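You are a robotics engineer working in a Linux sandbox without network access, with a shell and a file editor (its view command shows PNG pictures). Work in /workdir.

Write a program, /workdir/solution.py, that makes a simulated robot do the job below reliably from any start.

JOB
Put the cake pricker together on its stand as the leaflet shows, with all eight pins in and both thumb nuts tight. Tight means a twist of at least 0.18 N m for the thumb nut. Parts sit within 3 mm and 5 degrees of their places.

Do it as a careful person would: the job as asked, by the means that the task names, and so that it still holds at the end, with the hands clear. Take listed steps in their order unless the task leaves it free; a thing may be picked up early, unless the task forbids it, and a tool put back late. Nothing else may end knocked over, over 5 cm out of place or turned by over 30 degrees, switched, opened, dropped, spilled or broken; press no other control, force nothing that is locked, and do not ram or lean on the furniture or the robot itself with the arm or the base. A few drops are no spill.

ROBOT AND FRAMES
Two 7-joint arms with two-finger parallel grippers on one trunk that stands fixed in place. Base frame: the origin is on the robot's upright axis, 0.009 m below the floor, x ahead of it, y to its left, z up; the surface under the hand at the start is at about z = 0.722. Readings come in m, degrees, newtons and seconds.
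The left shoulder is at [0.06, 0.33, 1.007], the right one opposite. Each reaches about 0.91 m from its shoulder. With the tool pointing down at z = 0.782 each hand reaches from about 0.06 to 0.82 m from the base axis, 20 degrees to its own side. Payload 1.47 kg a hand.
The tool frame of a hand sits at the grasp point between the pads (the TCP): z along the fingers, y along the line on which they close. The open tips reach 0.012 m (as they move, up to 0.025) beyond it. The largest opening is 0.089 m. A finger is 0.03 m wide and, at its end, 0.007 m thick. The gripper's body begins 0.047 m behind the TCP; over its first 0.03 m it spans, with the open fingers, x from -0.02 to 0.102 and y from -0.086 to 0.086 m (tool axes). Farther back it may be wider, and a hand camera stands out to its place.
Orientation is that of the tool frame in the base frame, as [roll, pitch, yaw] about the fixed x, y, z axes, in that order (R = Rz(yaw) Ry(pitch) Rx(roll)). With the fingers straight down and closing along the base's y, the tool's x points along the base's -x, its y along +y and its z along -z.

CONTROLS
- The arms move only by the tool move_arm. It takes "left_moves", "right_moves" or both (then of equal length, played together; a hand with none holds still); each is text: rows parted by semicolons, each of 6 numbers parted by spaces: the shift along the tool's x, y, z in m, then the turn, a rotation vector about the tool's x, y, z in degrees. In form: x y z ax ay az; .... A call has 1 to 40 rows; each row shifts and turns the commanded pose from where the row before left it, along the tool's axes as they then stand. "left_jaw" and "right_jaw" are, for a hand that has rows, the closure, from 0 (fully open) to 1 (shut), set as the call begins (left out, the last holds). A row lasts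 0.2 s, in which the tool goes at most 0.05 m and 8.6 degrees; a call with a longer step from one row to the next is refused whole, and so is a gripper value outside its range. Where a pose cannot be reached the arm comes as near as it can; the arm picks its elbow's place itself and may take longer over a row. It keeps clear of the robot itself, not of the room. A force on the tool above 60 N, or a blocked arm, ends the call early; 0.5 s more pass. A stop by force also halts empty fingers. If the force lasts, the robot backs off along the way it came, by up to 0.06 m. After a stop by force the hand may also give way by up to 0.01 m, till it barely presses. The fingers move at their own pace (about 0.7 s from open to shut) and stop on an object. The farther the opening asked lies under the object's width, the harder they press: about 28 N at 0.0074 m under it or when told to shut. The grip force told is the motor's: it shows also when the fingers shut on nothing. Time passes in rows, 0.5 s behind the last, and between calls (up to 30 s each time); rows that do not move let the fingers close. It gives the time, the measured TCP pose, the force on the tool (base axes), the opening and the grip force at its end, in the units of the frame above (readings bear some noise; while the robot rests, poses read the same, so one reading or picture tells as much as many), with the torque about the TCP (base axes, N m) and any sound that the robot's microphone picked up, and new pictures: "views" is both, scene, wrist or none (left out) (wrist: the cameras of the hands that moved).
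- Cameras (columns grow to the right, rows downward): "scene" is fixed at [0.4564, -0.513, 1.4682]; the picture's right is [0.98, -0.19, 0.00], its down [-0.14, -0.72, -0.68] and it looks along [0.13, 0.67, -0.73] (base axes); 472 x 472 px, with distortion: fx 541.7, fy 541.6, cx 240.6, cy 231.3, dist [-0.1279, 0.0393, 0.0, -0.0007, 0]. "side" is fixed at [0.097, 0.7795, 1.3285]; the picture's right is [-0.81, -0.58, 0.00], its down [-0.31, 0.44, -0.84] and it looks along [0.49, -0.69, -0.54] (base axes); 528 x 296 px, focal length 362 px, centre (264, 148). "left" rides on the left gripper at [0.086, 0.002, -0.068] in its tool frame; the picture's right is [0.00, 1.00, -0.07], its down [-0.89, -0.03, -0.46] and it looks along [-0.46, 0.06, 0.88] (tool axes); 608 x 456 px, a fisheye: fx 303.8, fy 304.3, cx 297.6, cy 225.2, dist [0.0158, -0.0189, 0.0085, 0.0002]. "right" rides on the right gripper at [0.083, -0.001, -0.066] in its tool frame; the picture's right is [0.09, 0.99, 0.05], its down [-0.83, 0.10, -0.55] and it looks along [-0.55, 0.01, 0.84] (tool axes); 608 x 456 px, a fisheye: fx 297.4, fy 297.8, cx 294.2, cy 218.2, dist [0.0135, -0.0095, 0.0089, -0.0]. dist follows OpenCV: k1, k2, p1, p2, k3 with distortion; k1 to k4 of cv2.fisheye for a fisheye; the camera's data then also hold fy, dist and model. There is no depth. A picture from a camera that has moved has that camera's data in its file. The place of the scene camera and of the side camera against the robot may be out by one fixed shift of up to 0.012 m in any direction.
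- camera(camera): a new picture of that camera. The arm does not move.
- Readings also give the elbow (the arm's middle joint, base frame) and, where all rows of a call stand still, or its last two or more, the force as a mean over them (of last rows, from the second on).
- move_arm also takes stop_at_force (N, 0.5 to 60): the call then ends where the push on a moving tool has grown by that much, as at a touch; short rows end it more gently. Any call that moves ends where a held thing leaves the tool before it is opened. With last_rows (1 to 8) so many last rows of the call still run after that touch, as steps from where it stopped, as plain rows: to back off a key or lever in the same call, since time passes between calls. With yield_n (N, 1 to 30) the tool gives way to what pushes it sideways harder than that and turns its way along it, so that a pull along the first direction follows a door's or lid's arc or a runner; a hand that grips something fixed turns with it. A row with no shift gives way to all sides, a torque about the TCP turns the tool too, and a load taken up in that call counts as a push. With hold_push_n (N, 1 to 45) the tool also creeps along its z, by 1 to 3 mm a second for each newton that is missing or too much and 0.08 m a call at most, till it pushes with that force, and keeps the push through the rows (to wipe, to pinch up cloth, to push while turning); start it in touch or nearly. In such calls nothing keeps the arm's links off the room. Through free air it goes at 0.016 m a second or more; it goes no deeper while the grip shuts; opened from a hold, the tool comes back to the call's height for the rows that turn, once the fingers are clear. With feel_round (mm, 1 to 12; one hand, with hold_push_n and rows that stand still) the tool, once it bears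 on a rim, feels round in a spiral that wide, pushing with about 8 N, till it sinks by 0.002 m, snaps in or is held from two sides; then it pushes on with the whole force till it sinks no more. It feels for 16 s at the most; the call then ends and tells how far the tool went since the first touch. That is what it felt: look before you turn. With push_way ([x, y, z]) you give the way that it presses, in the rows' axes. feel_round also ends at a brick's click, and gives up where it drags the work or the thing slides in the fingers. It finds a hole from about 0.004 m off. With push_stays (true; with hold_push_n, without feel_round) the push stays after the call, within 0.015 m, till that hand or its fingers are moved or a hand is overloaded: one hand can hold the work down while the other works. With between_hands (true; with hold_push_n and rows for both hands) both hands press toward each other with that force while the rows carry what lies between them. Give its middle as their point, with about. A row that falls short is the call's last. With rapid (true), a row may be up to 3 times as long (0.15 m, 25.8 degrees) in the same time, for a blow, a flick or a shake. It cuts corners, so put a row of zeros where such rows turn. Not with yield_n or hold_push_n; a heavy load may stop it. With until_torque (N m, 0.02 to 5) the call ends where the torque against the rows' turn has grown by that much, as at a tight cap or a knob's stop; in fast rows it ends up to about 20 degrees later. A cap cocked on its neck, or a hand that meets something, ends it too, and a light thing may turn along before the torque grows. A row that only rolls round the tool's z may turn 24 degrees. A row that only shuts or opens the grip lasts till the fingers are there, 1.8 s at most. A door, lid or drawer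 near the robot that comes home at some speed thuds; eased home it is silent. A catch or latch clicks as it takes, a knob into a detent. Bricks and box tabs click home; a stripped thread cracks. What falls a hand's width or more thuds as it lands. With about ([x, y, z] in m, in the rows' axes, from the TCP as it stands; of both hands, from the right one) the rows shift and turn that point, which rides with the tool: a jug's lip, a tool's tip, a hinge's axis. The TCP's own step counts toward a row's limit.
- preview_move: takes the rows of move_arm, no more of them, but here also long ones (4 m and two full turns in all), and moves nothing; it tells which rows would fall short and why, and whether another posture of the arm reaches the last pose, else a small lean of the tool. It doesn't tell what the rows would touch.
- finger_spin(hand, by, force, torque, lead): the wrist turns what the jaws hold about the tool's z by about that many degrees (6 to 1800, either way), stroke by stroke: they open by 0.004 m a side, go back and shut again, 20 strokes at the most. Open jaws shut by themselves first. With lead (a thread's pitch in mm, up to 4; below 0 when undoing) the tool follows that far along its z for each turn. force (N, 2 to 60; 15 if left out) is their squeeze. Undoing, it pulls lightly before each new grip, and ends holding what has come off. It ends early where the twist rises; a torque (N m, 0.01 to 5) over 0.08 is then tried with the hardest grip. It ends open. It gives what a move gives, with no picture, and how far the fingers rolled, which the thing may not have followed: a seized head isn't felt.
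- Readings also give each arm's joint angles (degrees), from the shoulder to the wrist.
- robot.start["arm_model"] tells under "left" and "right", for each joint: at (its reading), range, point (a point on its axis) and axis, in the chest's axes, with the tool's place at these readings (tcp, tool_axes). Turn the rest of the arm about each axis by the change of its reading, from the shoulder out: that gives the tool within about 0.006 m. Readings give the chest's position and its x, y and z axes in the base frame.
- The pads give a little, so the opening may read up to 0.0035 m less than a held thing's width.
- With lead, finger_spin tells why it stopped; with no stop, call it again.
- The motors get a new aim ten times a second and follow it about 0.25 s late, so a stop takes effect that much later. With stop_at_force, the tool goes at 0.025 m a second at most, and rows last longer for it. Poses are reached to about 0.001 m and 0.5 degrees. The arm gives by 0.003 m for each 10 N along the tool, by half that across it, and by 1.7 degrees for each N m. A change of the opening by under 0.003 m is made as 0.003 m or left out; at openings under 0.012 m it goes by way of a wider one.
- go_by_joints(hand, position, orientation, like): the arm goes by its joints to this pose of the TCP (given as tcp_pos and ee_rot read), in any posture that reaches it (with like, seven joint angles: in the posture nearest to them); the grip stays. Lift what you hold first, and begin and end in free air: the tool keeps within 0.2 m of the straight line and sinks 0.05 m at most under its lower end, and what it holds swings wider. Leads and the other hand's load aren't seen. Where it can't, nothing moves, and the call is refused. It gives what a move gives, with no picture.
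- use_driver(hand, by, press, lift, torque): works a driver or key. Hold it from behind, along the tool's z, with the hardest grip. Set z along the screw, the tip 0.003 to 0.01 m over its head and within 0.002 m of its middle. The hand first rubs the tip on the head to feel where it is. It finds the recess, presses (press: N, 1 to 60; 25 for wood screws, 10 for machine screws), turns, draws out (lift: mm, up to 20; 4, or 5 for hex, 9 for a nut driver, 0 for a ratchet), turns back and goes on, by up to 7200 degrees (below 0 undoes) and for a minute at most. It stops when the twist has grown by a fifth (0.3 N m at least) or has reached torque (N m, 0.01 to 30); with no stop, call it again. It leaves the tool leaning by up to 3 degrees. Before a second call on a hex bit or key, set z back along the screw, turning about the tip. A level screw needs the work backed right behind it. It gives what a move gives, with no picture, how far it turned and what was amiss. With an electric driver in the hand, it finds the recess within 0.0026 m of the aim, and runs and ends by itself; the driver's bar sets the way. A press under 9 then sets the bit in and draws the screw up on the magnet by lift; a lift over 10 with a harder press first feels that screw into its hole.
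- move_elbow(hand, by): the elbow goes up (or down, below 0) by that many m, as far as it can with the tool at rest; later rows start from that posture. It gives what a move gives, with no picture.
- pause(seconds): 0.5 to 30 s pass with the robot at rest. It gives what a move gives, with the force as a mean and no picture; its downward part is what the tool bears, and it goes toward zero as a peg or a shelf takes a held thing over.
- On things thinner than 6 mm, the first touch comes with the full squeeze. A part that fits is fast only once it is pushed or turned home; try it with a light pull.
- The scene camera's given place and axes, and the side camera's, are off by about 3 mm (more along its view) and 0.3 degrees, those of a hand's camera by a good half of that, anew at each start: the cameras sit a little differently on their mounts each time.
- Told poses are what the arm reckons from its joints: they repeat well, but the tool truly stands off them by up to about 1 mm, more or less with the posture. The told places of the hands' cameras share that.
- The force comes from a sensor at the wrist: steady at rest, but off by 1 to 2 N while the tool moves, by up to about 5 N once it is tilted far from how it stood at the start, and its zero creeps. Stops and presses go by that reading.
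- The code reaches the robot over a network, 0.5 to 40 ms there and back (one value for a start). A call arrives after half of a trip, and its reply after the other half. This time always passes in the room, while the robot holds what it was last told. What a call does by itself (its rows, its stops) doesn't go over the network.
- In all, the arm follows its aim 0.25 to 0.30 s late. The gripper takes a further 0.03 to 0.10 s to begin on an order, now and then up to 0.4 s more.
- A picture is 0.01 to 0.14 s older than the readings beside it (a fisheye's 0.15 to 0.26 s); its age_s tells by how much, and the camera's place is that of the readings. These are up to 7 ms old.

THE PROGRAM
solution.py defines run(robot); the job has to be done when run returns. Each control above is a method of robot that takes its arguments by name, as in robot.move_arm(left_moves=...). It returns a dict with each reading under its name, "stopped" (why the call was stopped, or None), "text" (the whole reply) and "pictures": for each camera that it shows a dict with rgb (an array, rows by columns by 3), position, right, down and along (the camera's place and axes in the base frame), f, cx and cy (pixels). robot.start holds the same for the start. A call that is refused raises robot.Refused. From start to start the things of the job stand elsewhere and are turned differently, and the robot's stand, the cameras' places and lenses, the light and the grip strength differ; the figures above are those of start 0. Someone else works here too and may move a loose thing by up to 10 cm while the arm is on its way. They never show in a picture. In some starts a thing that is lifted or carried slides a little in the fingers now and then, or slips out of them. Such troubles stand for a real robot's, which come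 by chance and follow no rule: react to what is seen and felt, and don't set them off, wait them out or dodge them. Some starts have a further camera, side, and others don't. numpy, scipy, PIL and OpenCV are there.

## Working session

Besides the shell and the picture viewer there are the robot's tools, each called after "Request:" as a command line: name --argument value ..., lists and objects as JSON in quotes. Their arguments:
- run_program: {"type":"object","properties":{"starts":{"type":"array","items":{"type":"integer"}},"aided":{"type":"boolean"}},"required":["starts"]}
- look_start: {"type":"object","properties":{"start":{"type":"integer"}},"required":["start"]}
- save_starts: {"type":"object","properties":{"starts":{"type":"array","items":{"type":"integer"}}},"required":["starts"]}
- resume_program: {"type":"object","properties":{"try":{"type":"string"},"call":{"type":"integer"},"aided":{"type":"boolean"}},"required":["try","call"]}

Start 0 reads:
t: 0.0
left_tcp_pos: [0.4657, 0.2064, 0.9825]
left_ee_rot: [180.0, 0.0, 179.9]
left_contact_force: [0.0, 0.0, 0.0]
left_wrist_torque: [0.0, 0.0, 0.0]
left_width: 0.0888
left_gripper_force: 0.0
left_joint angles: [80.7, -18.6, -57.9, 123.8, -17.0, 67.2, -149.1]
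left_elbow: [0.093, 0.4029, 1.2941]
right_tcp_pos: [0.4015, -0.2307, 1.0474]
right_ee_rot: [-180.0, 0.0, -180.0]
right_contact_force: [0.0, 0.0, 0.0]
right_wrist_torque: [0.0, 0.0, 0.0]
right_width: 0.0888
right_gripper_force: 0.1
right_joint angles: [64.2, -32.0, -37.3, 126.4, -19.0, 80.6, -145.4]
right_elbow: [0.036, -0.4519, 1.2782]
chest position: [-0.0001, 0.0001, 1.0069]
chest axes: [[1.0, -0.0004, 0.0], [0.0004, 1.0, 0.0], [0.0, 0.0, 1.0]]
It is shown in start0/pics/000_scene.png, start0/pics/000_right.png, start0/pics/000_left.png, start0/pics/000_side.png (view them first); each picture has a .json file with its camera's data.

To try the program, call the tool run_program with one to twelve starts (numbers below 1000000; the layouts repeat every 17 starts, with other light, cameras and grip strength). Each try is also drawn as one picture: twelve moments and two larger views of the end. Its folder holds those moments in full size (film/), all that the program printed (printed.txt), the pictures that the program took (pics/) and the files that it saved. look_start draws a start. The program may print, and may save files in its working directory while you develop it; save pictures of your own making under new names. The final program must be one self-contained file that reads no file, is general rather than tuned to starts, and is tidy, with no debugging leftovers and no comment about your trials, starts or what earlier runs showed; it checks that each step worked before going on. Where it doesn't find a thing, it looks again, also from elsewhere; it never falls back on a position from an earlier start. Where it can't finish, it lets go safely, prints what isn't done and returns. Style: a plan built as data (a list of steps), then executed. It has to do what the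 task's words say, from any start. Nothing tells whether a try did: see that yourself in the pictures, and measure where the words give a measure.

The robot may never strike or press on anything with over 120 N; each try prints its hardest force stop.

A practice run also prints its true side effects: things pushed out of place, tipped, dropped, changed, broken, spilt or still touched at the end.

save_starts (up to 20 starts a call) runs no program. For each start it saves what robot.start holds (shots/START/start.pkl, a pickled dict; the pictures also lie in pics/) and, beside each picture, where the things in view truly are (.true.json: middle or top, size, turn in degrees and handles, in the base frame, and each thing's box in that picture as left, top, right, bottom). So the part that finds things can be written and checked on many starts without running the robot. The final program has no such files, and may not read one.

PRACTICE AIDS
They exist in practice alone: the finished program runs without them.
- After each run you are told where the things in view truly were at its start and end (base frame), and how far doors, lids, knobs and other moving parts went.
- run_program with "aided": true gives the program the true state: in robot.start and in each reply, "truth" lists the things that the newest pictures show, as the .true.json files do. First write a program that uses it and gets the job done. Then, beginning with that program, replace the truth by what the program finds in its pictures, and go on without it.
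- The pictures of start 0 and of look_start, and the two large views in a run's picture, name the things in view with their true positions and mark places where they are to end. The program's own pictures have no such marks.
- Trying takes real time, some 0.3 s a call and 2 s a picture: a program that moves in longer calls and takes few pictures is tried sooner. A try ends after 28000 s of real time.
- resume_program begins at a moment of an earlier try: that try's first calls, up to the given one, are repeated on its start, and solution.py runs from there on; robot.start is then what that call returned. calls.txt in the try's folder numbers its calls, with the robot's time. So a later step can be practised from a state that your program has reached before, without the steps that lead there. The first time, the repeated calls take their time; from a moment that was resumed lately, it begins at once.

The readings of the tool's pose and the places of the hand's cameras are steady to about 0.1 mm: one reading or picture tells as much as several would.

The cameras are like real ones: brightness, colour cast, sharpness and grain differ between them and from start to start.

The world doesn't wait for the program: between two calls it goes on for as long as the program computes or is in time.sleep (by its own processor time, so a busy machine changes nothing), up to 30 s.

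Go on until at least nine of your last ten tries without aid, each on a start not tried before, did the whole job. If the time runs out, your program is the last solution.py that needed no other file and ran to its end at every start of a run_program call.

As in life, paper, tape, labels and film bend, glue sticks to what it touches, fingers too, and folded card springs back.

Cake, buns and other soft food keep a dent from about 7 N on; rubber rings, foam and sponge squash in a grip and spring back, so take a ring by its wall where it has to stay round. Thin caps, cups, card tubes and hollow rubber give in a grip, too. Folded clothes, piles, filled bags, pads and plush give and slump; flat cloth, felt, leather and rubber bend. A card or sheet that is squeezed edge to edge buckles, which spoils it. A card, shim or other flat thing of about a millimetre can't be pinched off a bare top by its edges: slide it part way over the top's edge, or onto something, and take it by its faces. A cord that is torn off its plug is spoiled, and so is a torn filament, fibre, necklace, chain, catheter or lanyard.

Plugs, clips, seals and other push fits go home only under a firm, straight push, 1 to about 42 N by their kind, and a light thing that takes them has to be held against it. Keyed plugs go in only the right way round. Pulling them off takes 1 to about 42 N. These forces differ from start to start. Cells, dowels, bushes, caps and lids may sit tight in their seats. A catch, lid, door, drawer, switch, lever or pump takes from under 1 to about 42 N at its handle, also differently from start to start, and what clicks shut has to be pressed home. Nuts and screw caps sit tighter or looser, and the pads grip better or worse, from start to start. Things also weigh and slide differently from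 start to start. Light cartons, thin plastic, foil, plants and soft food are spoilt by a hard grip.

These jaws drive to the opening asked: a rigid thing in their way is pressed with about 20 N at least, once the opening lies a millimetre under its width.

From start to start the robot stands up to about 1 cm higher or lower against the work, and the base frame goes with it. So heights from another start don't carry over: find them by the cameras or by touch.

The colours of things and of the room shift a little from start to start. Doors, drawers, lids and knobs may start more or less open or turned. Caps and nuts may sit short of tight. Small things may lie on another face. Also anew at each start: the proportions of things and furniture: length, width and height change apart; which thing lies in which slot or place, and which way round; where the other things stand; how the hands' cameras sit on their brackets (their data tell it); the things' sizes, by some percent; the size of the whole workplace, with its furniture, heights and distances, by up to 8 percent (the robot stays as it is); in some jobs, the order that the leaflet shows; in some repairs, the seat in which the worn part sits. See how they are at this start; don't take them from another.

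```bash
cd /workdir; ls -laR . | head -50; cat start0/pics/*.json; nproc; free -g; python3 -c "import cv2, scipy, numpy; print(cv2.__version__, scipy.__version__, numpy.__version__)"
```

```text
.:
total 16
drwxr-xr-x  4 agent agent 4096 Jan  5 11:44 .
drwxr-xr-x 22 root  root  4096 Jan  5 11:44 ..
drwxr-xr-x  2 agent agent 4096 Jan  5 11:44 pics
drwxr-xr-x  3 agent agent 4096 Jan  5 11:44 start0

./pics:
total 8
drwxr-xr-x 2 agent agent 4096 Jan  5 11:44 .
drwxr-xr-x 4 agent agent 4096 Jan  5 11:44 ..

./start0:
total 12
drwxr-xr-x 3 agent agent 4096 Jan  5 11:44 .
drwxr-xr-x 4 agent agent 4096 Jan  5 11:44 ..
drwxr-xr-x 2 agent agent 4096 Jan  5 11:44 pics

./start0/pics:
total 1240
drwxr-xr-x 2 agent agent   4096 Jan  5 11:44 .
drwxr-xr-x 3 agent agent   4096 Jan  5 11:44 ..
-rw-r--r-- 1 agent agent    275 Jan  1  1970 000_left.json
-rw-r--r-- 1 agent agent 350797 Jan  1  1970 000_left.png
-rw-r--r-- 1 agent agent    272 Jan  1  1970 000_right.json
-rw-r--r-- 1 agent agent 337538 Jan  1  1970 000_right.png
-rw-r--r-- 1 agent agent    273 Jan  1  1970 000_scene.json
-rw-r--r-- 1 agent agent 294003 Jan  1  1970 000_scene.png
-rw-r--r-- 1 agent agent    196 Jan  1  1970 000_side.json
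-rw-r--r-- 1 agent agent 255497 Jan  1  1970 000_side.png
{"position": [0.3794, 0.2073, 1.0492], "right": [-0.0004, 0.9976, 0.0691], "down": [0.8862, -0.0317, 0.4623], "along": [0.4633, 0.0614, -0.8841], "f": 303.8, "cx": 297.6, "cy": 225.2, "fy": 304.3, "dist": [0.0158, -0.0189, 0.0085, 0.0002], "model": "fisheye", "age_s": 0.198}{"position": [0.3191, -0.2312, 1.1141], "right": [-0.0925, 0.9946, -0.0469], "down": [0.8299, 0.103, 0.5484], "along": [0.5502, 0.0119, -0.835], "f": 297.4, "cx": 294.2, "cy": 218.2, "fy": 297.8, "dist": [0.0135, -0.0095, 0.0089, -0.0], "model": "fisheye", "age_s": 0.207}{"position": [0.4564, -0.513, 1.4682], "right": [0.9814, -0.1922, 0.0], "down": [-0.1401, -0.7155, -0.6844], "along": [0.1315, 0.6717, -0.7291], "f": 541.7, "cx": 240.6, "cy": 231.3, "fy": 541.6, "dist": [-0.1279, 0.0393, 0.0, -0.0007, 0], "model": "radial", "age_s": 0.12}{"position": [0.097, 0.7795, 1.3285], "right": [-0.8147, -0.5799, 0.0], "down": [-0.3133, 0.4401, -0.8416], "along": [0.4881, -0.6856, -0.5402], "f": 361.7, "cx": 264.0, "cy": 148.0, "age_s": 0.1}2
               total        used        free      shared  buff/cache   available
Mem:               3           0           3           0           0           3
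Swap:              0           0           0
4.12.0 1.16.1 2.3.5
```

View /workdir/start0/pics/000_scene.png

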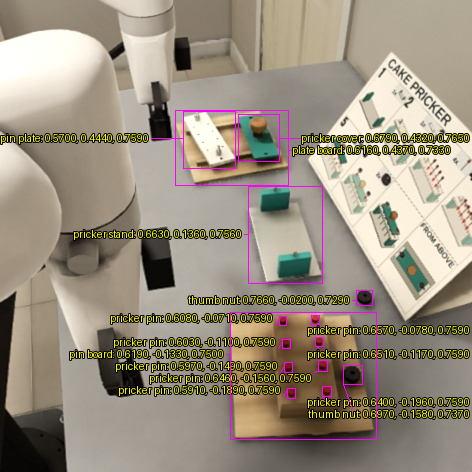

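View /workdir/start0/pics/000_right.png

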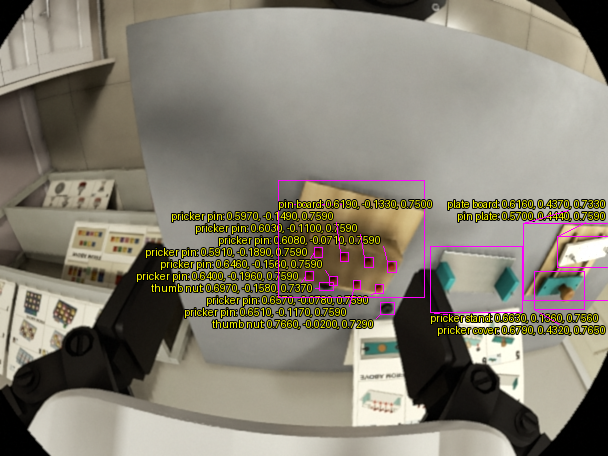

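View /workdir/start0/pics/000_left.png

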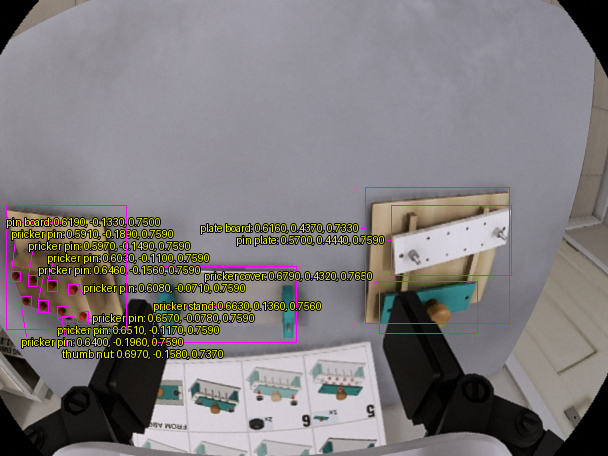

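View /workdir/start0/pics/000_side.png

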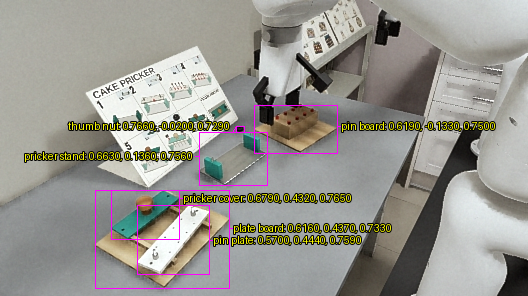

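Request:
save_starts --starts '[0,1,2,3,4,5,6,7,8,9,10,11,12,13,14,15,16]'

```text
shots/0: start.pkl, pics/000_scene.true.json, pics/000_right.true.json, pics/000_left.true.json, pics/000_side.true.json
shots/1: start.pkl, pics/000_scene.true.json, pics/000_right.true.json, pics/000_left.true.json, pics/000_side.true.json
shots/2: start.pkl, pics/000_scene.true.json, pics/000_right.true.json, pics/000_left.true.json, pics/000_side.true.json
shots/3: start.pkl, pics/000_scene.true.json, pics/000_right.true.json, pics/000_left.true.json, pics/000_side.true.json
shots/4: start.pkl, pics/000_scene.true.json, pics/000_right.true.json, pics/000_left.true.json, pics/000_side.true.json
shots/5: start.pkl, pics/000_scene.true.json, pics/000_right.true.json, pics/000_left.true.json, pics/000_side.true.json
shots/6: start.pkl, pics/000_scene.true.json, pics/000_right.true.json, pics/000_left.true.json, pics/000_side.true.json
shots/7: start.pkl, pics/000_scene.true.json, pics/000_right.true.json, pics/000_left.true.json, pics/000_side.true.json
shots/8: start.pkl, pics/000_scene.true.json, pics/000_right.true.json, pics/000_left.true.json, pics/000_side.true.json
shots/9: start.pkl, pics/000_scene.true.json, pics/000_right.true.json, pics/000_left.true.json, pics/000_side.true.json
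shots/10: start.pkl, pics/000_scene.true.json, pics/000_right.true.json, pics/000_left.true.json, pics/000_side.true.json
shots/11: start.pkl, pics/000_scene.true.json, pics/000_right.true.json, pics/000_left.true.json, pics/000_side.true.json
shots/12: start.pkl, pics/000_scene.true.json, pics/000_right.true.json, pics/000_left.true.json, pics/000_side.true.json
shots/13: start.pkl, pics/000_scene.true.json, pics/000_right.true.json, pics/000_left.true.json, pics/000_side.true.json
shots/14: start.pkl, pics/000_scene.true.json, pics/000_right.true.json, pics/000_left.true.json, pics/000_side.true.json
shots/15: start.pkl, pics/000_scene.true.json, pics/000_right.true.json, pics/000_left.true.json, pics/000_side.true.json
shots/16: start.pkl, pics/000_scene.true.json, pics/000_right.true.json, pics/000_left.true.json, pics/000_side.true.json
```

```bash
cd /workdir; ls shots/0 shots/0/pics; cat shots/0/pics/000_scene.true.json; python3 -c "
import pickle
d=pickle.load(open('shots/0/start.pkl','rb'))
for k,v in d.items():
    if k=='pictures':
        for c,p in v.items(): print(c,{a:(b if a!='rgb' else b.shape) for a,b in p.items()})
    else: print(k,':',v)
"
```

```text
shots/0:
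pics
start.pkl

shots/0/pics:
000_left.json
000_left.png
000_left.true.json
000_right.json
000_right.png
000_right.true.json
000_scene.json
000_scene.png
000_scene.true.json
000_side.json
000_side.png
000_side.true.json
{"time_s": 0.0, "things": [{"name": "pricker stand", "centre": [0.663, 0.136, 0.756], "size": [0.186, 0.099, 0.067], "yaw": -92.0, "tilt": 0, "foot_top_z": [0.722, 0.789], "box": [248, 186, 322, 283]}, {"name": "pin plate", "centre": [0.57, 0.444, 0.759], "size": [0.182, 0.055, 0.031], "yaw": -79.0, "tilt": 0, "foot_top_z": [0.743, 0.775], "box": [183, 111, 235, 168]}, {"name": "pricker pin", "centre": [0.657, -0.078, 0.759], "size": [0.011, 0.011, 0.055], "yaw": -112.0, "tilt": 0, "foot_top_z": [0.732, 0.786], "box": [311, 315, 319, 324]}, {"name": "pricker pin", "centre": [0.651, -0.117, 0.759], "size": [0.011, 0.011, 0.055], "yaw": -154.0, "tilt": 0, "foot_top_z": [0.732, 0.786], "box": [315, 337, 323, 346]}, {"name": "pricker pin", "centre": [0.646, -0.156, 0.759], "size": [0.011, 0.011, 0.055], "yaw": 66.0, "tilt": 0, "foot_top_z": [0.732, 0.786], "box": [318, 360, 327, 371]}, {"name": "pricker pin", "centre": [0.64, -0.196, 0.759], "size": [0.011, 0.011, 0.055], "yaw": -154.0, "tilt": 0, "foot_top_z": [0.732, 0.786], "box": [322, 386, 331, 396]}, {"name": "pricker pin", "centre": [0.608, -0.071, 0.759], "size": [0.011, 0.011, 0.055], "yaw": -34.0, "tilt": 0, "foot_top_z": [0.732, 0.786], "box": [279, 316, 286, 325]}, {"name": "pricker pin", "centre": [0.603, -0.11, 0.759], "size": [0.011, 0.011, 0.055], "yaw": -162.0, "tilt": 0, "foot_top_z": [0.732, 0.786], "box": [282, 339, 290, 348]}, {"name": "pricker pin", "centre": [0.597, -0.149, 0.759], "size": [0.011, 0.011, 0.055], "yaw": 38.0, "tilt": 0, "foot_top_z": [0.732, 0.786], "box": [284, 362, 292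, 372]}, {"name": "pricker pin", "centre": [0.591, -0.189, 0.759], "size": [0.011, 0.011, 0.055], "yaw": -157.0, "tilt": 0, "foot_top_z": [0.732, 0.786], "box": [287, 388, 295, 398]}, {"name": "pricker cover", "centre": [0.679, 0.432, 0.765], "size": [0.154, 0.055, 0.044], "yaw": 92.0, "tilt": 0, "foot_top_z": [0.743, 0.787], "box": [238, 114, 279, 161]}, {"name": "thumb nut", "centre": [0.766, -0.02, 0.729], "size": [0.026, 0.026, 0.014], "yaw": 30.0, "tilt": 0, "foot_top_z": [0.722, 0.736], "box": [356, 290, 372, 305]}, {"name": "thumb nut", "centre": [0.697, -0.158, 0.737], "size": [0.026, 0.026, 0.014], "yaw": 77.0, "tilt": 0, "foot_top_z": [0.73, 0.744], "box": [343, 365, 362, 384]}, {"name": "plate board", "centre": [0.616, 0.437, 0.733], "size": [0.215, 0.203, 0.021], "yaw": -86.0, "tilt": 0, "foot_top_z": [0.722, 0.743], "box": [175, 110, 288, 185]}, {"name": "pin board", "centre": [0.619, -0.133, 0.75], "size": [0.198, 0.198, 0.055], "yaw": -98.0, "tilt": 0, "foot_top_z": [0.722, 0.777], "box": [230, 312, 376, 439]}]}stopped : None
text : t: 0.0
left_tcp_pos: [0.4657, 0.2064, 0.9825]
left_ee_rot: [180.0, 0.0, 179.9]
left_contact_force: [0.0, 0.0, 0.0]
left_wrist_torque: [0.0, 0.0, 0.0]
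left_width: 0.0888
left_gripper_force: 0.0
left_joint angles: [80.7, -18.6, -57.9, 123.8, -17.0, 67.2, -149.1]
left_elbow: [0.093, 0.4029, 1.2941]
right_tcp_pos: [0.4015, -0.2307, 1.0474]
right_ee_rot: [-180.0, 0.0, -180.0]
right_contact_force: [0.0, 0.0, 0.0]
right_wrist_torque: [0.0, 0.0, 0.0]
right_width: 0.0888
right_gripper_force: 0.1
right_joint angles: [64.2, -32.0, -37.3, 126.4, -19.0, 80.6, -145.4]
right_elbow: [0.036, -0.4519, 1.2782]
chest position: [-0.0001, 0.0001, 1.0069]
chest axes: [[1.0, -0.0004, 0.0], [0.0004, 1.0, 0.0], [0.0, 0.0, 1.0]]
t : 0.0
left_tcp_pos : [0.4657, 0.2064, 0.9825]
left_ee_rot : [180.0, 0.0, 179.9]
left_contact_force : [0.0, 0.0, 0.0]
left_wrist_torque : [0.0, 0.0, 0.0]
left_width : 0.0888
left_gripper_force : 0.0
left_joint angles : [80.7, -18.6, -57.9, 123.8, -17.0, 67.2, -149.1]
left_elbow : [0.093, 0.4029, 1.2941]
right_tcp_pos : [0.4015, -0.2307, 1.0474]
right_ee_rot : [-180.0, 0.0, -180.0]
right_contact_force : [0.0, 0.0, 0.0]
right_wrist_torque : [0.0, 0.0, 0.0]
right_width : 0.0888
right_gripper_force : 0.1
right_joint angles : [64.2, -32.0, -37.3, 126.4, -19.0, 80.6, -145.4]
right_elbow : [0.036, -0.4519, 1.2782]
chest position : [-0.0001, 0.0001, 1.0069]
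chest axes : [[1.0, -0.0004, 0.0], [0.0004, 1.0, 0.0], [0.0, 0.0, 1.0]]
scene {'position': array([ 0.4564, -0.513 ,  1.4682]), 'right': array([ 0.9814, -0.1922,  0.    ]), 'down': array([-0.1401, -0.7155, -0.6844]), 'along': array([ 0.1315,  0.6717, -0.7291]), 'f': 541.7, 'cx': 240.6, 'cy': 231.3, 'fy': 541.6, 'dist': array([-0.1279,  0.0393,  0.    , -0.0007,  0.    ]), 'model': 'radial', 'age_s': 0.12, 'rgb': (472, 472, 3)}
right {'position': array([ 0.3191, -0.2312,  1.1141]), 'right': array([-0.0925,  0.9946, -0.0469]), 'down': array([0.8299, 0.103 , 0.5484]), 'along': array([ 0.5502,  0.0119, -0.835 ]), 'f': 297.4, 'cx': 294.2, 'cy': 218.2, 'fy': 297.8, 'dist': array([ 0.0135, -0.0095,  0.0089, -0.    ]), 'model': 'fisheye', 'age_s': 0.207, 'rgb': (456, 608, 3)}
left {'position': array([0.3794, 0.2073, 1.0492]), 'right': array([-4.000e-04,  9.976e-01,  6.910e-02]), 'down': array([ 0.8862, -0.0317,  0.4623]), 'along': array([ 0.4633,  0.0614, -0.8841]), 'f': 303.8, 'cx': 297.6, 'cy': 225.2, 'fy': 304.3, 'dist': array([ 0.0158, -0.0189,  0.0085,  0.0002]), 'model': 'fisheye', 'age_s': 0.198, 'rgb': (456, 608, 3)}
side {'position': array([0.097 , 0.7795, 1.3285]), 'right': array([-0.8147, -0.5799,  0.    ]), 'down': array([-0.3133,  0.4401, -0.8416]), 'along': array([ 0.4881, -0.6856, -0.5402]), 'f': 361.7, 'cx': 264.0, 'cy': 148.0, 'age_s': 0.1, 'rgb': (296, 528, 3)}
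arm_model : {'left': {'at': [80.67, -18.56, -57.9, 123.81, -17.01, 67.24, -149.15], 'range': [[-175.0, 175.0], [-116.0, 118.0], [-175.0, 175.0], [-3.0, 181.0], [-175.0, 175.0], [-95.0, 178.0], [-175.0, 175.0]], 'point': [[0.06, 0.33, 0.0], [0.06, 0.33, 0.0], [0.0449, 0.422, 0.2778], [0.0931, 0.4031, 0.2866], [0.4003, 0.2457, 0.2224], [0.4003, 0.2457, 0.2224], [0.4655, 0.2066, 0.1254]], 'axis': [[0.0, 0.0, -1.0], [0.9868, 0.1622, 0.0], [0.0516, -0.3141, -0.948], [0.3941, 0.8786, -0.2696], [-0.7912, 0.4736, 0.387], [0.5136, 0.858, 0.0001], [0.0, -0.0001, 1.0]], 'slides': [False, False, False, False, False, False, False], 'tcp': [0.4655, 0.2066, -0.0244], 'tool_axes': [[-1.0, 0.0009, 0.0], [0.0009, 1.0, 0.0001], [0.0, 0.0001, -1.0]]}, 'right': {'at': [64.24, -32.03, -37.26, 126.36, -19.0, 80.62, -145.36], 'range': [[-175.0, 175.0], [-116.0, 118.0], [-175.0, 175.0], [-3.0, 181.0], [-175.0, 175.0], [-95.0, 178.0], [-175.0, 175.0]], 'point': [[0.06, -0.33, 0.0], [0.06, -0.33, 0.0], [-0.0075, -0.47, 0.2484], [0.0365, -0.4519, 0.2706], [0.3387, -0.2738, 0.2872], [0.3387, -0.2738, 0.2872], [0.4013, -0.2306, 0.1902]], 'axis': [[0.0, 0.0, 1.0], [-0.9006, 0.4346, 0.0], [-0.2305, -0.4777, 0.8478], [-0.4938, 0.8081, 0.3211], [0.8119, 0.5607, -0.1626], [-0.5683, 0.8228, -0.0001], [0.0004, 0.0001, -1.0]], 'slides': [False, False, False, False, False, False, False], 'tcp': [0.4013, -0.2306, 0.0404], 'tool_axes': [[-1.0, 0.0002, -0.0004], [0.0002, 1.0, 0.0001], [0.0004, 0.0001, -1.0]]}}
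```

```bash
cd /workdir; cat > summ.py <<'E'
import json,glob,pickle,sys
import numpy as np
for s in map(int,sys.argv[1:]):
    th={}
    for f in glob.glob(f'shots/{s}/pics/*.true.json'):
        for t in json.load(open(f))['things']:
            th[(t['name'],tuple(t['centre']))]=t
    d=pickle.load(open(f'shots/{s}/start.pkl','rb'))
    print('==',s,list(d['pictures']),d['left_tcp_pos'],d['right_tcp_pos'],d['pictures']['scene']['position'],d['pictures']['scene']['rgb'].shape,d['pictures']['left']['rgb'].shape)
    n=0
    for k in sorted(th):
        t=th[k]
        if t['name']=='pricker pin':
            n+=1
            if n>1: continue
        print('  ',t['name'],t['centre'],t['size'],t['yaw'],t['tilt'],t['foot_top_z'], {a:b for a,b in t.items() if a not in ('name','centre','size','yaw','tilt','foot_top_z','box')} or '')
    print('   pins',n)
E
python3 summ.py $(seq 0 16)
python3 -c "
from PIL import Image
ims=[Image.open(f'shots/{s}/pics/000_scene.png').resize((472,472)) for s in range(16)]
for k in range(2):
    M=Image.new('RGB',(472*4,472*2))
    for i,im in enumerate(ims[k*8:k*8+8]): M.paste(im,(i%4*472,i//4*472))
    M.save(f'pics/m{k}.png')
"
```

```text
== 0 ['scene', 'right', 'left', 'side'] [0.4657, 0.2064, 0.9825] [0.4015, -0.2307, 1.0474] [ 0.4564 -0.513   1.4682] (472, 472, 3) (456, 608, 3)
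   pin board [0.619, -0.133, 0.75] [0.198, 0.198, 0.055] -98.0 0 [0.722, 0.777] 
   pin plate [0.57, 0.444, 0.759] [0.182, 0.055, 0.031] -79.0 0 [0.743, 0.775] 
   plate board [0.616, 0.437, 0.733] [0.215, 0.203, 0.021] -86.0 0 [0.722, 0.743] 
   pricker cover [0.679, 0.432, 0.765] [0.154, 0.055, 0.044] 92.0 0 [0.743, 0.787] 
   pricker pin [0.591, -0.189, 0.759] [0.011, 0.011, 0.055] -157.0 0 [0.732, 0.786] 
   pricker stand [0.663, 0.136, 0.756] [0.186, 0.099, 0.067] -92.0 0 [0.722, 0.789] 
   thumb nut [0.697, -0.158, 0.737] [0.026, 0.026, 0.014] 77.0 0 [0.73, 0.744] 
   thumb nut [0.766, -0.02, 0.729] [0.026, 0.026, 0.014] 30.0 0 [0.722, 0.736] 
   pins 8
== 1 ['scene', 'right', 'left', 'side'] [0.4744, 0.1607, 0.9615] [0.4106, -0.2131, 1.0213] [ 0.249  -0.6057  1.7757] (472, 472, 3) (456, 608, 3)
   pin board [0.649, -0.1, 0.727] [0.194, 0.194, 0.056] -73.0 0 [0.698, 0.755] 
   pin plate [0.534, 0.414, 0.733] [0.179, 0.054, 0.032] 85.0 0 [0.716, 0.749] 
   plate board [0.582, 0.399, 0.707] [0.206, 0.178, 0.018] -83.0 0 [0.698, 0.716] 
   pricker cover [0.637, 0.408, 0.739] [0.152, 0.054, 0.046] 103.0 0 [0.716, 0.762] 
   pricker leaflet [0.842, 0.181, 0.826] [0.394, 0.186, 0.255] -79.0 0 [0.698, 0.954] 
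   pricker pin [0.613, -0.05, 0.736] [0.011, 0.011, 0.056] -172.0 0 [0.708, 0.764] 
   pricker stand [0.637, 0.162, 0.733] [0.183, 0.097, 0.069] -95.0 0 [0.698, 0.767] 
   thumb nut [0.695, -0.045, 0.713] [0.025, 0.025, 0.015] -156.0 0 [0.706, 0.721] 
   thumb nut [0.737, -0.15, 0.713] [0.025, 0.025, 0.015] 46.0 0 [0.706, 0.721] 
   pins 8
== 2 ['scene', 'right', 'left', 'side'] [0.4239, 0.1863, 1.0385] [0.4394, -0.1455, 0.9881] [0.2675 0.9045 1.3225] (472, 472, 3) (456, 608, 3)
   pin board [0.573, -0.037, 0.71] [0.192, 0.192, 0.058] -89.0 0 [0.681, 0.739] 
   pin plate [0.48, 0.489, 0.718] [0.176, 0.054, 0.033] -134.0 0 [0.701, 0.734] 
   pricker cover [0.563, 0.455, 0.724] [0.149, 0.054, 0.047] 58.0 0 [0.701, 0.748] 
   pricker pin [0.539, -0.107, 0.72] [0.011, 0.011, 0.058] 83.0 0 [0.691, 0.749] 
   pricker stand [0.605, 0.206, 0.716] [0.18, 0.096, 0.071] -87.0 0 [0.681, 0.752] 
   thumb nut [0.655, -0.258, 0.688] [0.025, 0.025, 0.015] 81.0 0 [0.681, 0.696] 
   thumb nut [0.7, 0.135, 0.688] [0.025, 0.025, 0.015] -69.0 0 [0.681, 0.696] 
   pins 8
== 3 ['scene', 'right', 'left', 'side'] [0.3639, 0.1444, 1.1336] [0.418, -0.1988, 1.064] [0.1934 0.6501 1.7231] (472, 472, 3) (456, 608, 3)
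   pin board [0.643, -0.121, 0.82] [0.204, 0.204, 0.063] -79.0 0 [0.788, 0.851] 
   pin plate [0.52, 0.491, 0.828] [0.188, 0.057, 0.036] 65.0 0 [0.81, 0.846] 
   pricker cover [0.643, 0.484, 0.835] [0.159, 0.057, 0.051] 88.0 0 [0.81, 0.861] 
   pricker pin [0.595, -0.074, 0.83] [0.011, 0.011, 0.063] -112.0 2 [0.799, 0.862] 
   pricker stand [0.678, 0.174, 0.827] [0.192, 0.102, 0.077] -96.0 0 [0.788, 0.865] 
   thumb nut [0.725, -0.051, 0.805] [0.027, 0.027, 0.016] 87.0 0 [0.797, 0.813] 
   thumb nut [0.896, -0.264, 0.796] [0.027, 0.027, 0.016] 30.0 0 [0.788, 0.805] 
   pins 8
== 4 ['scene', 'right', 'left', 'side'] [0.3674, 0.1367, 1.0831] [0.3599, -0.1548, 1.1203] [0.235  0.7104 1.5964] (472, 472, 3) (456, 608, 3)
   pin board [0.624, -0.09, 0.819] [0.215, 0.215, 0.06] -83.0 0 [0.789, 0.849] 
   pin plate [0.644, 0.447, 0.828] [0.197, 0.06, 0.034] -84.0 0 [0.811, 0.845] 
   pricker cover [0.764, 0.453, 0.835] [0.167, 0.06, 0.049] -79.0 0 [0.811, 0.859] 
   pricker pin [0.594, -0.176, 0.829] [0.012, 0.012, 0.06] -128.0 1 [0.799, 0.859] 
   pricker stand [0.663, 0.175, 0.825] [0.202, 0.107, 0.073] -86.0 0 [0.789, 0.862] 
   thumb nut [0.794, -0.061, 0.797] [0.028, 0.028, 0.015] 103.0 0 [0.789, 0.804] 
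   thumb nut [0.801, 0.08, 0.797] [0.028, 0.028, 0.015] -146.0 0 [0.789, 0.804] 
   pins 8
== 5 ['scene', 'right', 'left', 'side'] [0.4518, 0.2838, 1.035] [0.4544, -0.0892, 0.9797] [0.3371 0.8711 1.4562] (472, 472, 3) (456, 608, 3)
   pin board [0.649, 0.069, 0.727] [0.186, 0.186, 0.058] -86.0 0 [0.698, 0.757] 
   pin plate [0.565, 0.557, 0.735] [0.171, 0.052, 0.033] 76.0 0 [0.719, 0.752] 
   pricker cover [0.654, 0.572, 0.739] [0.145, 0.052, 0.047] 77.0 7 [0.706, 0.771] 
   pricker pin [0.618, 0.013, 0.737] [0.01, 0.01, 0.058] -67.0 1 [0.708, 0.767] 
   pricker stand [0.646, 0.298, 0.734] [0.175, 0.093, 0.071] -81.0 0 [0.698, 0.77] 
   thumb nut [0.756, -0.07, 0.706] [0.024, 0.024, 0.015] 41.0 0 [0.698, 0.713] 
   thumb nut [0.882, 0.136, 0.706] [0.024, 0.024, 0.015] 11.0 0 [0.698, 0.713] 
   pins 8
== 6 ['scene', 'right', 'left', 'side'] [0.3823, 0.0847, 1.074] [0.3961, -0.2395, 1.0465] [0.2559 0.5529 1.6748] (472, 472, 3) (456, 608, 3)
   pin board [0.617, -0.183, 0.805] [0.196, 0.196, 0.056] -76.0 0 [0.777, 0.833] 
   pin plate [0.548, 0.41, 0.812] [0.181, 0.055, 0.032] 79.0 0 [0.796, 0.829] 
   pricker cover [0.673, 0.426, 0.819] [0.153, 0.055, 0.046] 84.0 0 [0.796, 0.842] 
   pricker pin [0.584, -0.13, 0.814] [0.011, 0.011, 0.056] -91.0 0 [0.786, 0.843] 
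   pricker stand [0.63, 0.051, 0.811] [0.185, 0.098, 0.069] -83.0 0 [0.777, 0.846] 
   thumb nut [0.653, -0.395, 0.784] [0.026, 0.026, 0.015] -110.0 0 [0.777, 0.791] 
   thumb nut [0.764, 0.04, 0.784] [0.026, 0.026, 0.015] 121.0 0 [0.777, 0.791] 
   pins 8
== 7 ['scene', 'right', 'left', 'side'] [0.4655, 0.2617, 0.9589] [0.4395, -0.1444, 0.9916] [ 0.9331 -0.3317  1.4853] (472, 472, 3) (456, 608, 3)
   pin board [0.633, -0.074, 0.736] [0.195, 0.195, 0.057] -85.0 0 [0.708, 0.765] 
   pin plate [0.535, 0.411, 0.743] [0.179, 0.054, 0.033] -96.0 0 [0.726, 0.759] 
   plate board [0.59, 0.403, 0.717] [0.216, 0.204, 0.018] -85.0 0 [0.708, 0.726] 
   pricker cover [0.642, 0.433, 0.749] [0.152, 0.054, 0.046] 78.0 0 [0.726, 0.773] 
   pricker leaflet [0.863, 0.213, 0.828] [0.401, 0.179, 0.24] -85.0 0 [0.708, 0.948] 
   pricker pin [0.596, -0.077, 0.746] [0.011, 0.011, 0.057] 3.0 2 [0.717, 0.775] 
   pricker stand [0.613, 0.169, 0.743] [0.183, 0.097, 0.07] -87.0 0 [0.708, 0.778] 
   thumb nut [0.596, -0.208, 0.715] [0.025, 0.025, 0.015] -69.0 0 [0.708, 0.723] 
   thumb nut [0.735, 0.077, 0.715] [0.025, 0.025, 0.015] 133.0 0 [0.708, 0.723] 
   pins 8
== 8 ['scene', 'right', 'left', 'side'] [0.3525, 0.171, 1.0997] [0.4193, -0.196, 1.0132] [-0.0692  0.9704  1.7057] (472, 472, 3) (456, 608, 3)
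   pin board [0.655, -0.097, 0.783] [0.194, 0.194, 0.057] -84.0 0 [0.755, 0.812] 
   pin plate [0.564, 0.423, 0.792] [0.178, 0.054, 0.033] 165.0 0 [0.776, 0.809] 
   pricker cover [0.68, 0.501, 0.799] [0.151, 0.054, 0.046] 131.0 0 [0.776, 0.822] 
   pricker pin [0.622, -0.132, 0.793] [0.011, 0.011, 0.057] 60.0 1 [0.764, 0.822] 
   pricker stand [0.631, 0.156, 0.79] [0.182, 0.097, 0.07] -85.0 0 [0.755, 0.824] 
   thumb nut [0.719, 0.208, 0.762] [0.025, 0.025, 0.015] 54.0 0 [0.755, 0.769] 
   thumb nut [0.899, -0.169, 0.762] [0.025, 0.025, 0.015] -31.0 0 [0.755, 0.769] 
   pins 8
== 9 ['scene', 'right', 'left', 'side'] [0.4361, 0.1543, 1.0354] [0.3317, -0.208, 1.1444] [ 0.2748 -0.9685  1.7029] (472, 472, 3) (456, 608, 3)
   pin plate [0.599, 0.359, 0.823] [0.186, 0.057, 0.036] 82.0 0 [0.805, 0.841] 
   plate board [0.665, 0.348, 0.795] [0.248, 0.208, 0.02] -102.0 0 [0.785, 0.805] 
   pricker cover [0.716, 0.337, 0.831] [0.158, 0.057, 0.051] -102.0 0 [0.805, 0.856] 
   pricker pin [0.604, -0.285, 0.827] [0.011, 0.011, 0.063] -81.0 3 [0.796, 0.859] 
   pricker stand [0.684, 0.073, 0.824] [0.19, 0.101, 0.077] -115.0 0 [0.785, 0.862] 
   thumb nut [0.414, -0.089, 0.793] [0.026, 0.026, 0.016] -115.0 0 [0.785, 0.802] 
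   thumb nut [0.719, -0.386, 0.793] [0.026, 0.026, 0.016] 114.0 0 [0.785, 0.802] 
   pins 8
== 10 ['scene', 'right', 'left', 'side'] [0.4382, 0.1493, 1.0371] [0.4317, -0.1653, 1.0444] [0.2571 0.8695 1.809 ] (472, 472, 3) (456, 608, 3)
   pin board [0.622, -0.07, 0.736] [0.195, 0.195, 0.058] -100.0 0 [0.707, 0.765] 
   pin plate [0.591, 0.439, 0.742] [0.179, 0.054, 0.033] -100.0 0 [0.725, 0.759] 
   pricker cover [0.705, 0.444, 0.749] [0.152, 0.054, 0.047] 56.0 0 [0.725, 0.772] 
   pricker pin [0.594, -0.124, 0.746] [0.011, 0.011, 0.058] 43.0 0 [0.717, 0.775] 
   pricker stand [0.653, 0.155, 0.742] [0.183, 0.097, 0.071] -100.0 0 [0.707, 0.778] 
   thumb nut [0.678, -0.107, 0.722] [0.025, 0.025, 0.015] 28.0 0 [0.715, 0.73] 
   thumb nut [0.756, 0.212, 0.714] [0.025, 0.025, 0.015] -86.0 0 [0.707, 0.722] 
   pins 8
== 11 ['scene', 'right', 'left', 'side'] [0.4549, 0.089, 0.9949] [0.4345, -0.3108, 1.0508] [ 0.4399 -0.4483  1.5882] (472, 472, 3) (456, 608, 3)
   pin board [0.668, -0.182, 0.73] [0.18, 0.18, 0.059] -99.0 0 [0.701, 0.76] 
   pin plate [0.636, 0.327, 0.738] [0.165, 0.05, 0.034] -57.0 0 [0.721, 0.755] 
   pricker cover [0.736, 0.353, 0.745] [0.14, 0.05, 0.048] 137.0 0 [0.721, 0.769] 
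   pricker pin [0.629, -0.187, 0.738] [0.01, 0.01, 0.059] 75.0 6 [0.708, 0.768] 
   pricker stand [0.708, 0.035, 0.737] [0.169, 0.09, 0.072] -95.0 0 [0.701, 0.773] 
   thumb nut [0.577, -0.304, 0.708] [0.023, 0.023, 0.015] 174.0 0 [0.701, 0.716] 
   thumb nut [0.639, -0.329, 0.708] [0.023, 0.023, 0.015] 167.0 0 [0.701, 0.716] 
   pins 8
== 12 ['scene', 'right', 'left', 'side'] [0.42, 0.1953, 1.0214] [0.5327, -0.2658, 0.9581] [0.4555 0.7115 1.4711] (472, 472, 3) (456, 608, 3)
   pin board [0.617, -0.101, 0.732] [0.184, 0.184, 0.054] -95.0 0 [0.704, 0.759] 
   pin plate [0.567, 0.4, 0.74] [0.17, 0.052, 0.031] -74.0 0 [0.724, 0.756] 
   plate board [0.623, 0.403, 0.714] [0.199, 0.191, 0.02] -103.0 0 [0.704, 0.724] 
   pricker cover [0.67, 0.404, 0.746] [0.144, 0.052, 0.044] -77.0 0 [0.724, 0.768] 
   pricker pin [0.585, -0.076, 0.741] [0.01, 0.01, 0.054] -137.0 1 [0.714, 0.768] 
   pricker stand [0.631, 0.16, 0.738] [0.173, 0.092, 0.067] -77.0 0 [0.704, 0.771] 
   thumb nut [0.469, -0.096, 0.712] [0.024, 0.024, 0.014] 166.0 0 [0.704, 0.719] 
   thumb nut [0.665, -0.175, 0.719] [0.024, 0.024, 0.014] 88.0 0 [0.712, 0.726] 
   pins 8
== 13 ['scene', 'right', 'left', 'side'] [0.4022, 0.2282, 1.0493] [0.4451, -0.1269, 1.0162] [ 0.4383 -0.5054  1.4623] (472, 472, 3) (456, 608, 3)
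   pin board [0.654, -0.002, 0.73] [0.179, 0.179, 0.054] -73.0 0 [0.703, 0.757] 
   pin plate [0.547, 0.506, 0.738] [0.164, 0.05, 0.031] 93.0 0 [0.723, 0.754] 
   pricker cover [0.629, 0.517, 0.745] [0.139, 0.05, 0.044] -102.0 0 [0.723, 0.766] 
   pricker pin [0.613, 0.016, 0.74] [0.01, 0.01, 0.054] 1.0 2 [0.712, 0.767] 
   pricker stand [0.683, 0.267, 0.736] [0.168, 0.089, 0.066] -91.0 0 [0.703, 0.769] 
   thumb nut [0.521, -0.054, 0.71] [0.023, 0.023, 0.014] -60.0 0 [0.703, 0.717] 
   thumb nut [0.742, -0.219, 0.71] [0.023, 0.023, 0.014] 11.0 0 [0.703, 0.717] 
   pins 8
== 14 ['scene', 'right', 'left', 'side'] [0.369, 0.1308, 1.1328] [0.3522, -0.6039, 1.0852] [ 0.2645 -0.5909  1.841 ] (472, 472, 3) (456, 608, 3)
   pin plate [0.567, 0.465, 0.848] [0.187, 0.057, 0.038] -92.0 0 [0.829, 0.867] 
   pricker cover [0.686, 0.472, 0.856] [0.158, 0.057, 0.054] 82.0 0 [0.829, 0.883] 
   pricker pin [0.579, -0.086, 0.851] [0.011, 0.011, 0.067] -74.0 0 [0.817, 0.884] 
   pricker stand [0.647, 0.17, 0.847] [0.191, 0.101, 0.082] -91.0 0 [0.806, 0.888] 
   thumb nut [0.757, -0.048, 0.814] [0.026, 0.026, 0.017] 7.0 0 [0.806, 0.823] 
   thumb nut [0.782, 0.056, 0.814] [0.026, 0.026, 0.017] 22.0 0 [0.806, 0.823] 
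   pins 8
== 15 ['scene', 'right', 'left', 'side'] [0.4361, 0.1538, 0.9903] [0.4998, -0.2492, 0.994] [0.3997 0.5875 1.563 ] (472, 472, 3) (456, 608, 3)
   pin board [0.655, -0.2, 0.742] [0.193, 0.193, 0.06] -86.0 0 [0.712, 0.772] 
   pin plate [0.686, 0.346, 0.749] [0.177, 0.054, 0.034] 96.0 0 [0.732, 0.766] 
   plate board [0.745, 0.327, 0.722] [0.212, 0.195, 0.02] -97.0 0 [0.712, 0.732] 
   pricker cover [0.777, 0.3, 0.756] [0.15, 0.054, 0.048] -105.0 0 [0.732, 0.78] 
   pricker pin [0.624, -0.267, 0.752] [0.011, 0.011, 0.06] -41.0 0 [0.722, 0.782] 
   pricker stand [0.708, 0.057, 0.749] [0.181, 0.096, 0.073] -102.0 0 [0.712, 0.785] 
   thumb nut [0.588, -0.148, 0.728] [0.025, 0.025, 0.015] 167.0 0 [0.72, 0.736] 
   thumb nut [0.602, -0.286, 0.728] [0.025, 0.025, 0.015] -23.0 0 [0.72, 0.736] 
   pins 8
== 16 ['scene', 'right', 'left', 'side'] [0.3726, 0.1207, 1.0842] [0.4244, -0.2991, 1.1138] [ 0.5528 -0.52    1.619 ] (472, 472, 3) (456, 608, 3)
   pin board [0.602, -0.158, 0.805] [0.199, 0.199, 0.057] -98.0 0 [0.776, 0.834] 
   pin plate [0.596, 0.361, 0.813] [0.183, 0.056, 0.033] 81.0 0 [0.797, 0.83] 
   pricker cover [0.692, 0.378, 0.82] [0.155, 0.056, 0.046] 96.0 0 [0.797, 0.843] 
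   pricker pin [0.574, -0.236, 0.813] [0.011, 0.011, 0.057] -29.0 4 [0.784, 0.842] 
   pricker stand [0.622, 0.081, 0.811] [0.187, 0.1, 0.07] -104.0 0 [0.776, 0.846] 
   thumb nut [0.724, -0.013, 0.784] [0.026, 0.026, 0.015] -98.0 0 [0.776, 0.791] 
   thumb nut [0.844, -0.208, 0.784] [0.026, 0.026, 0.015] -100.0 0 [0.776, 0.791] 
   pins 8
```

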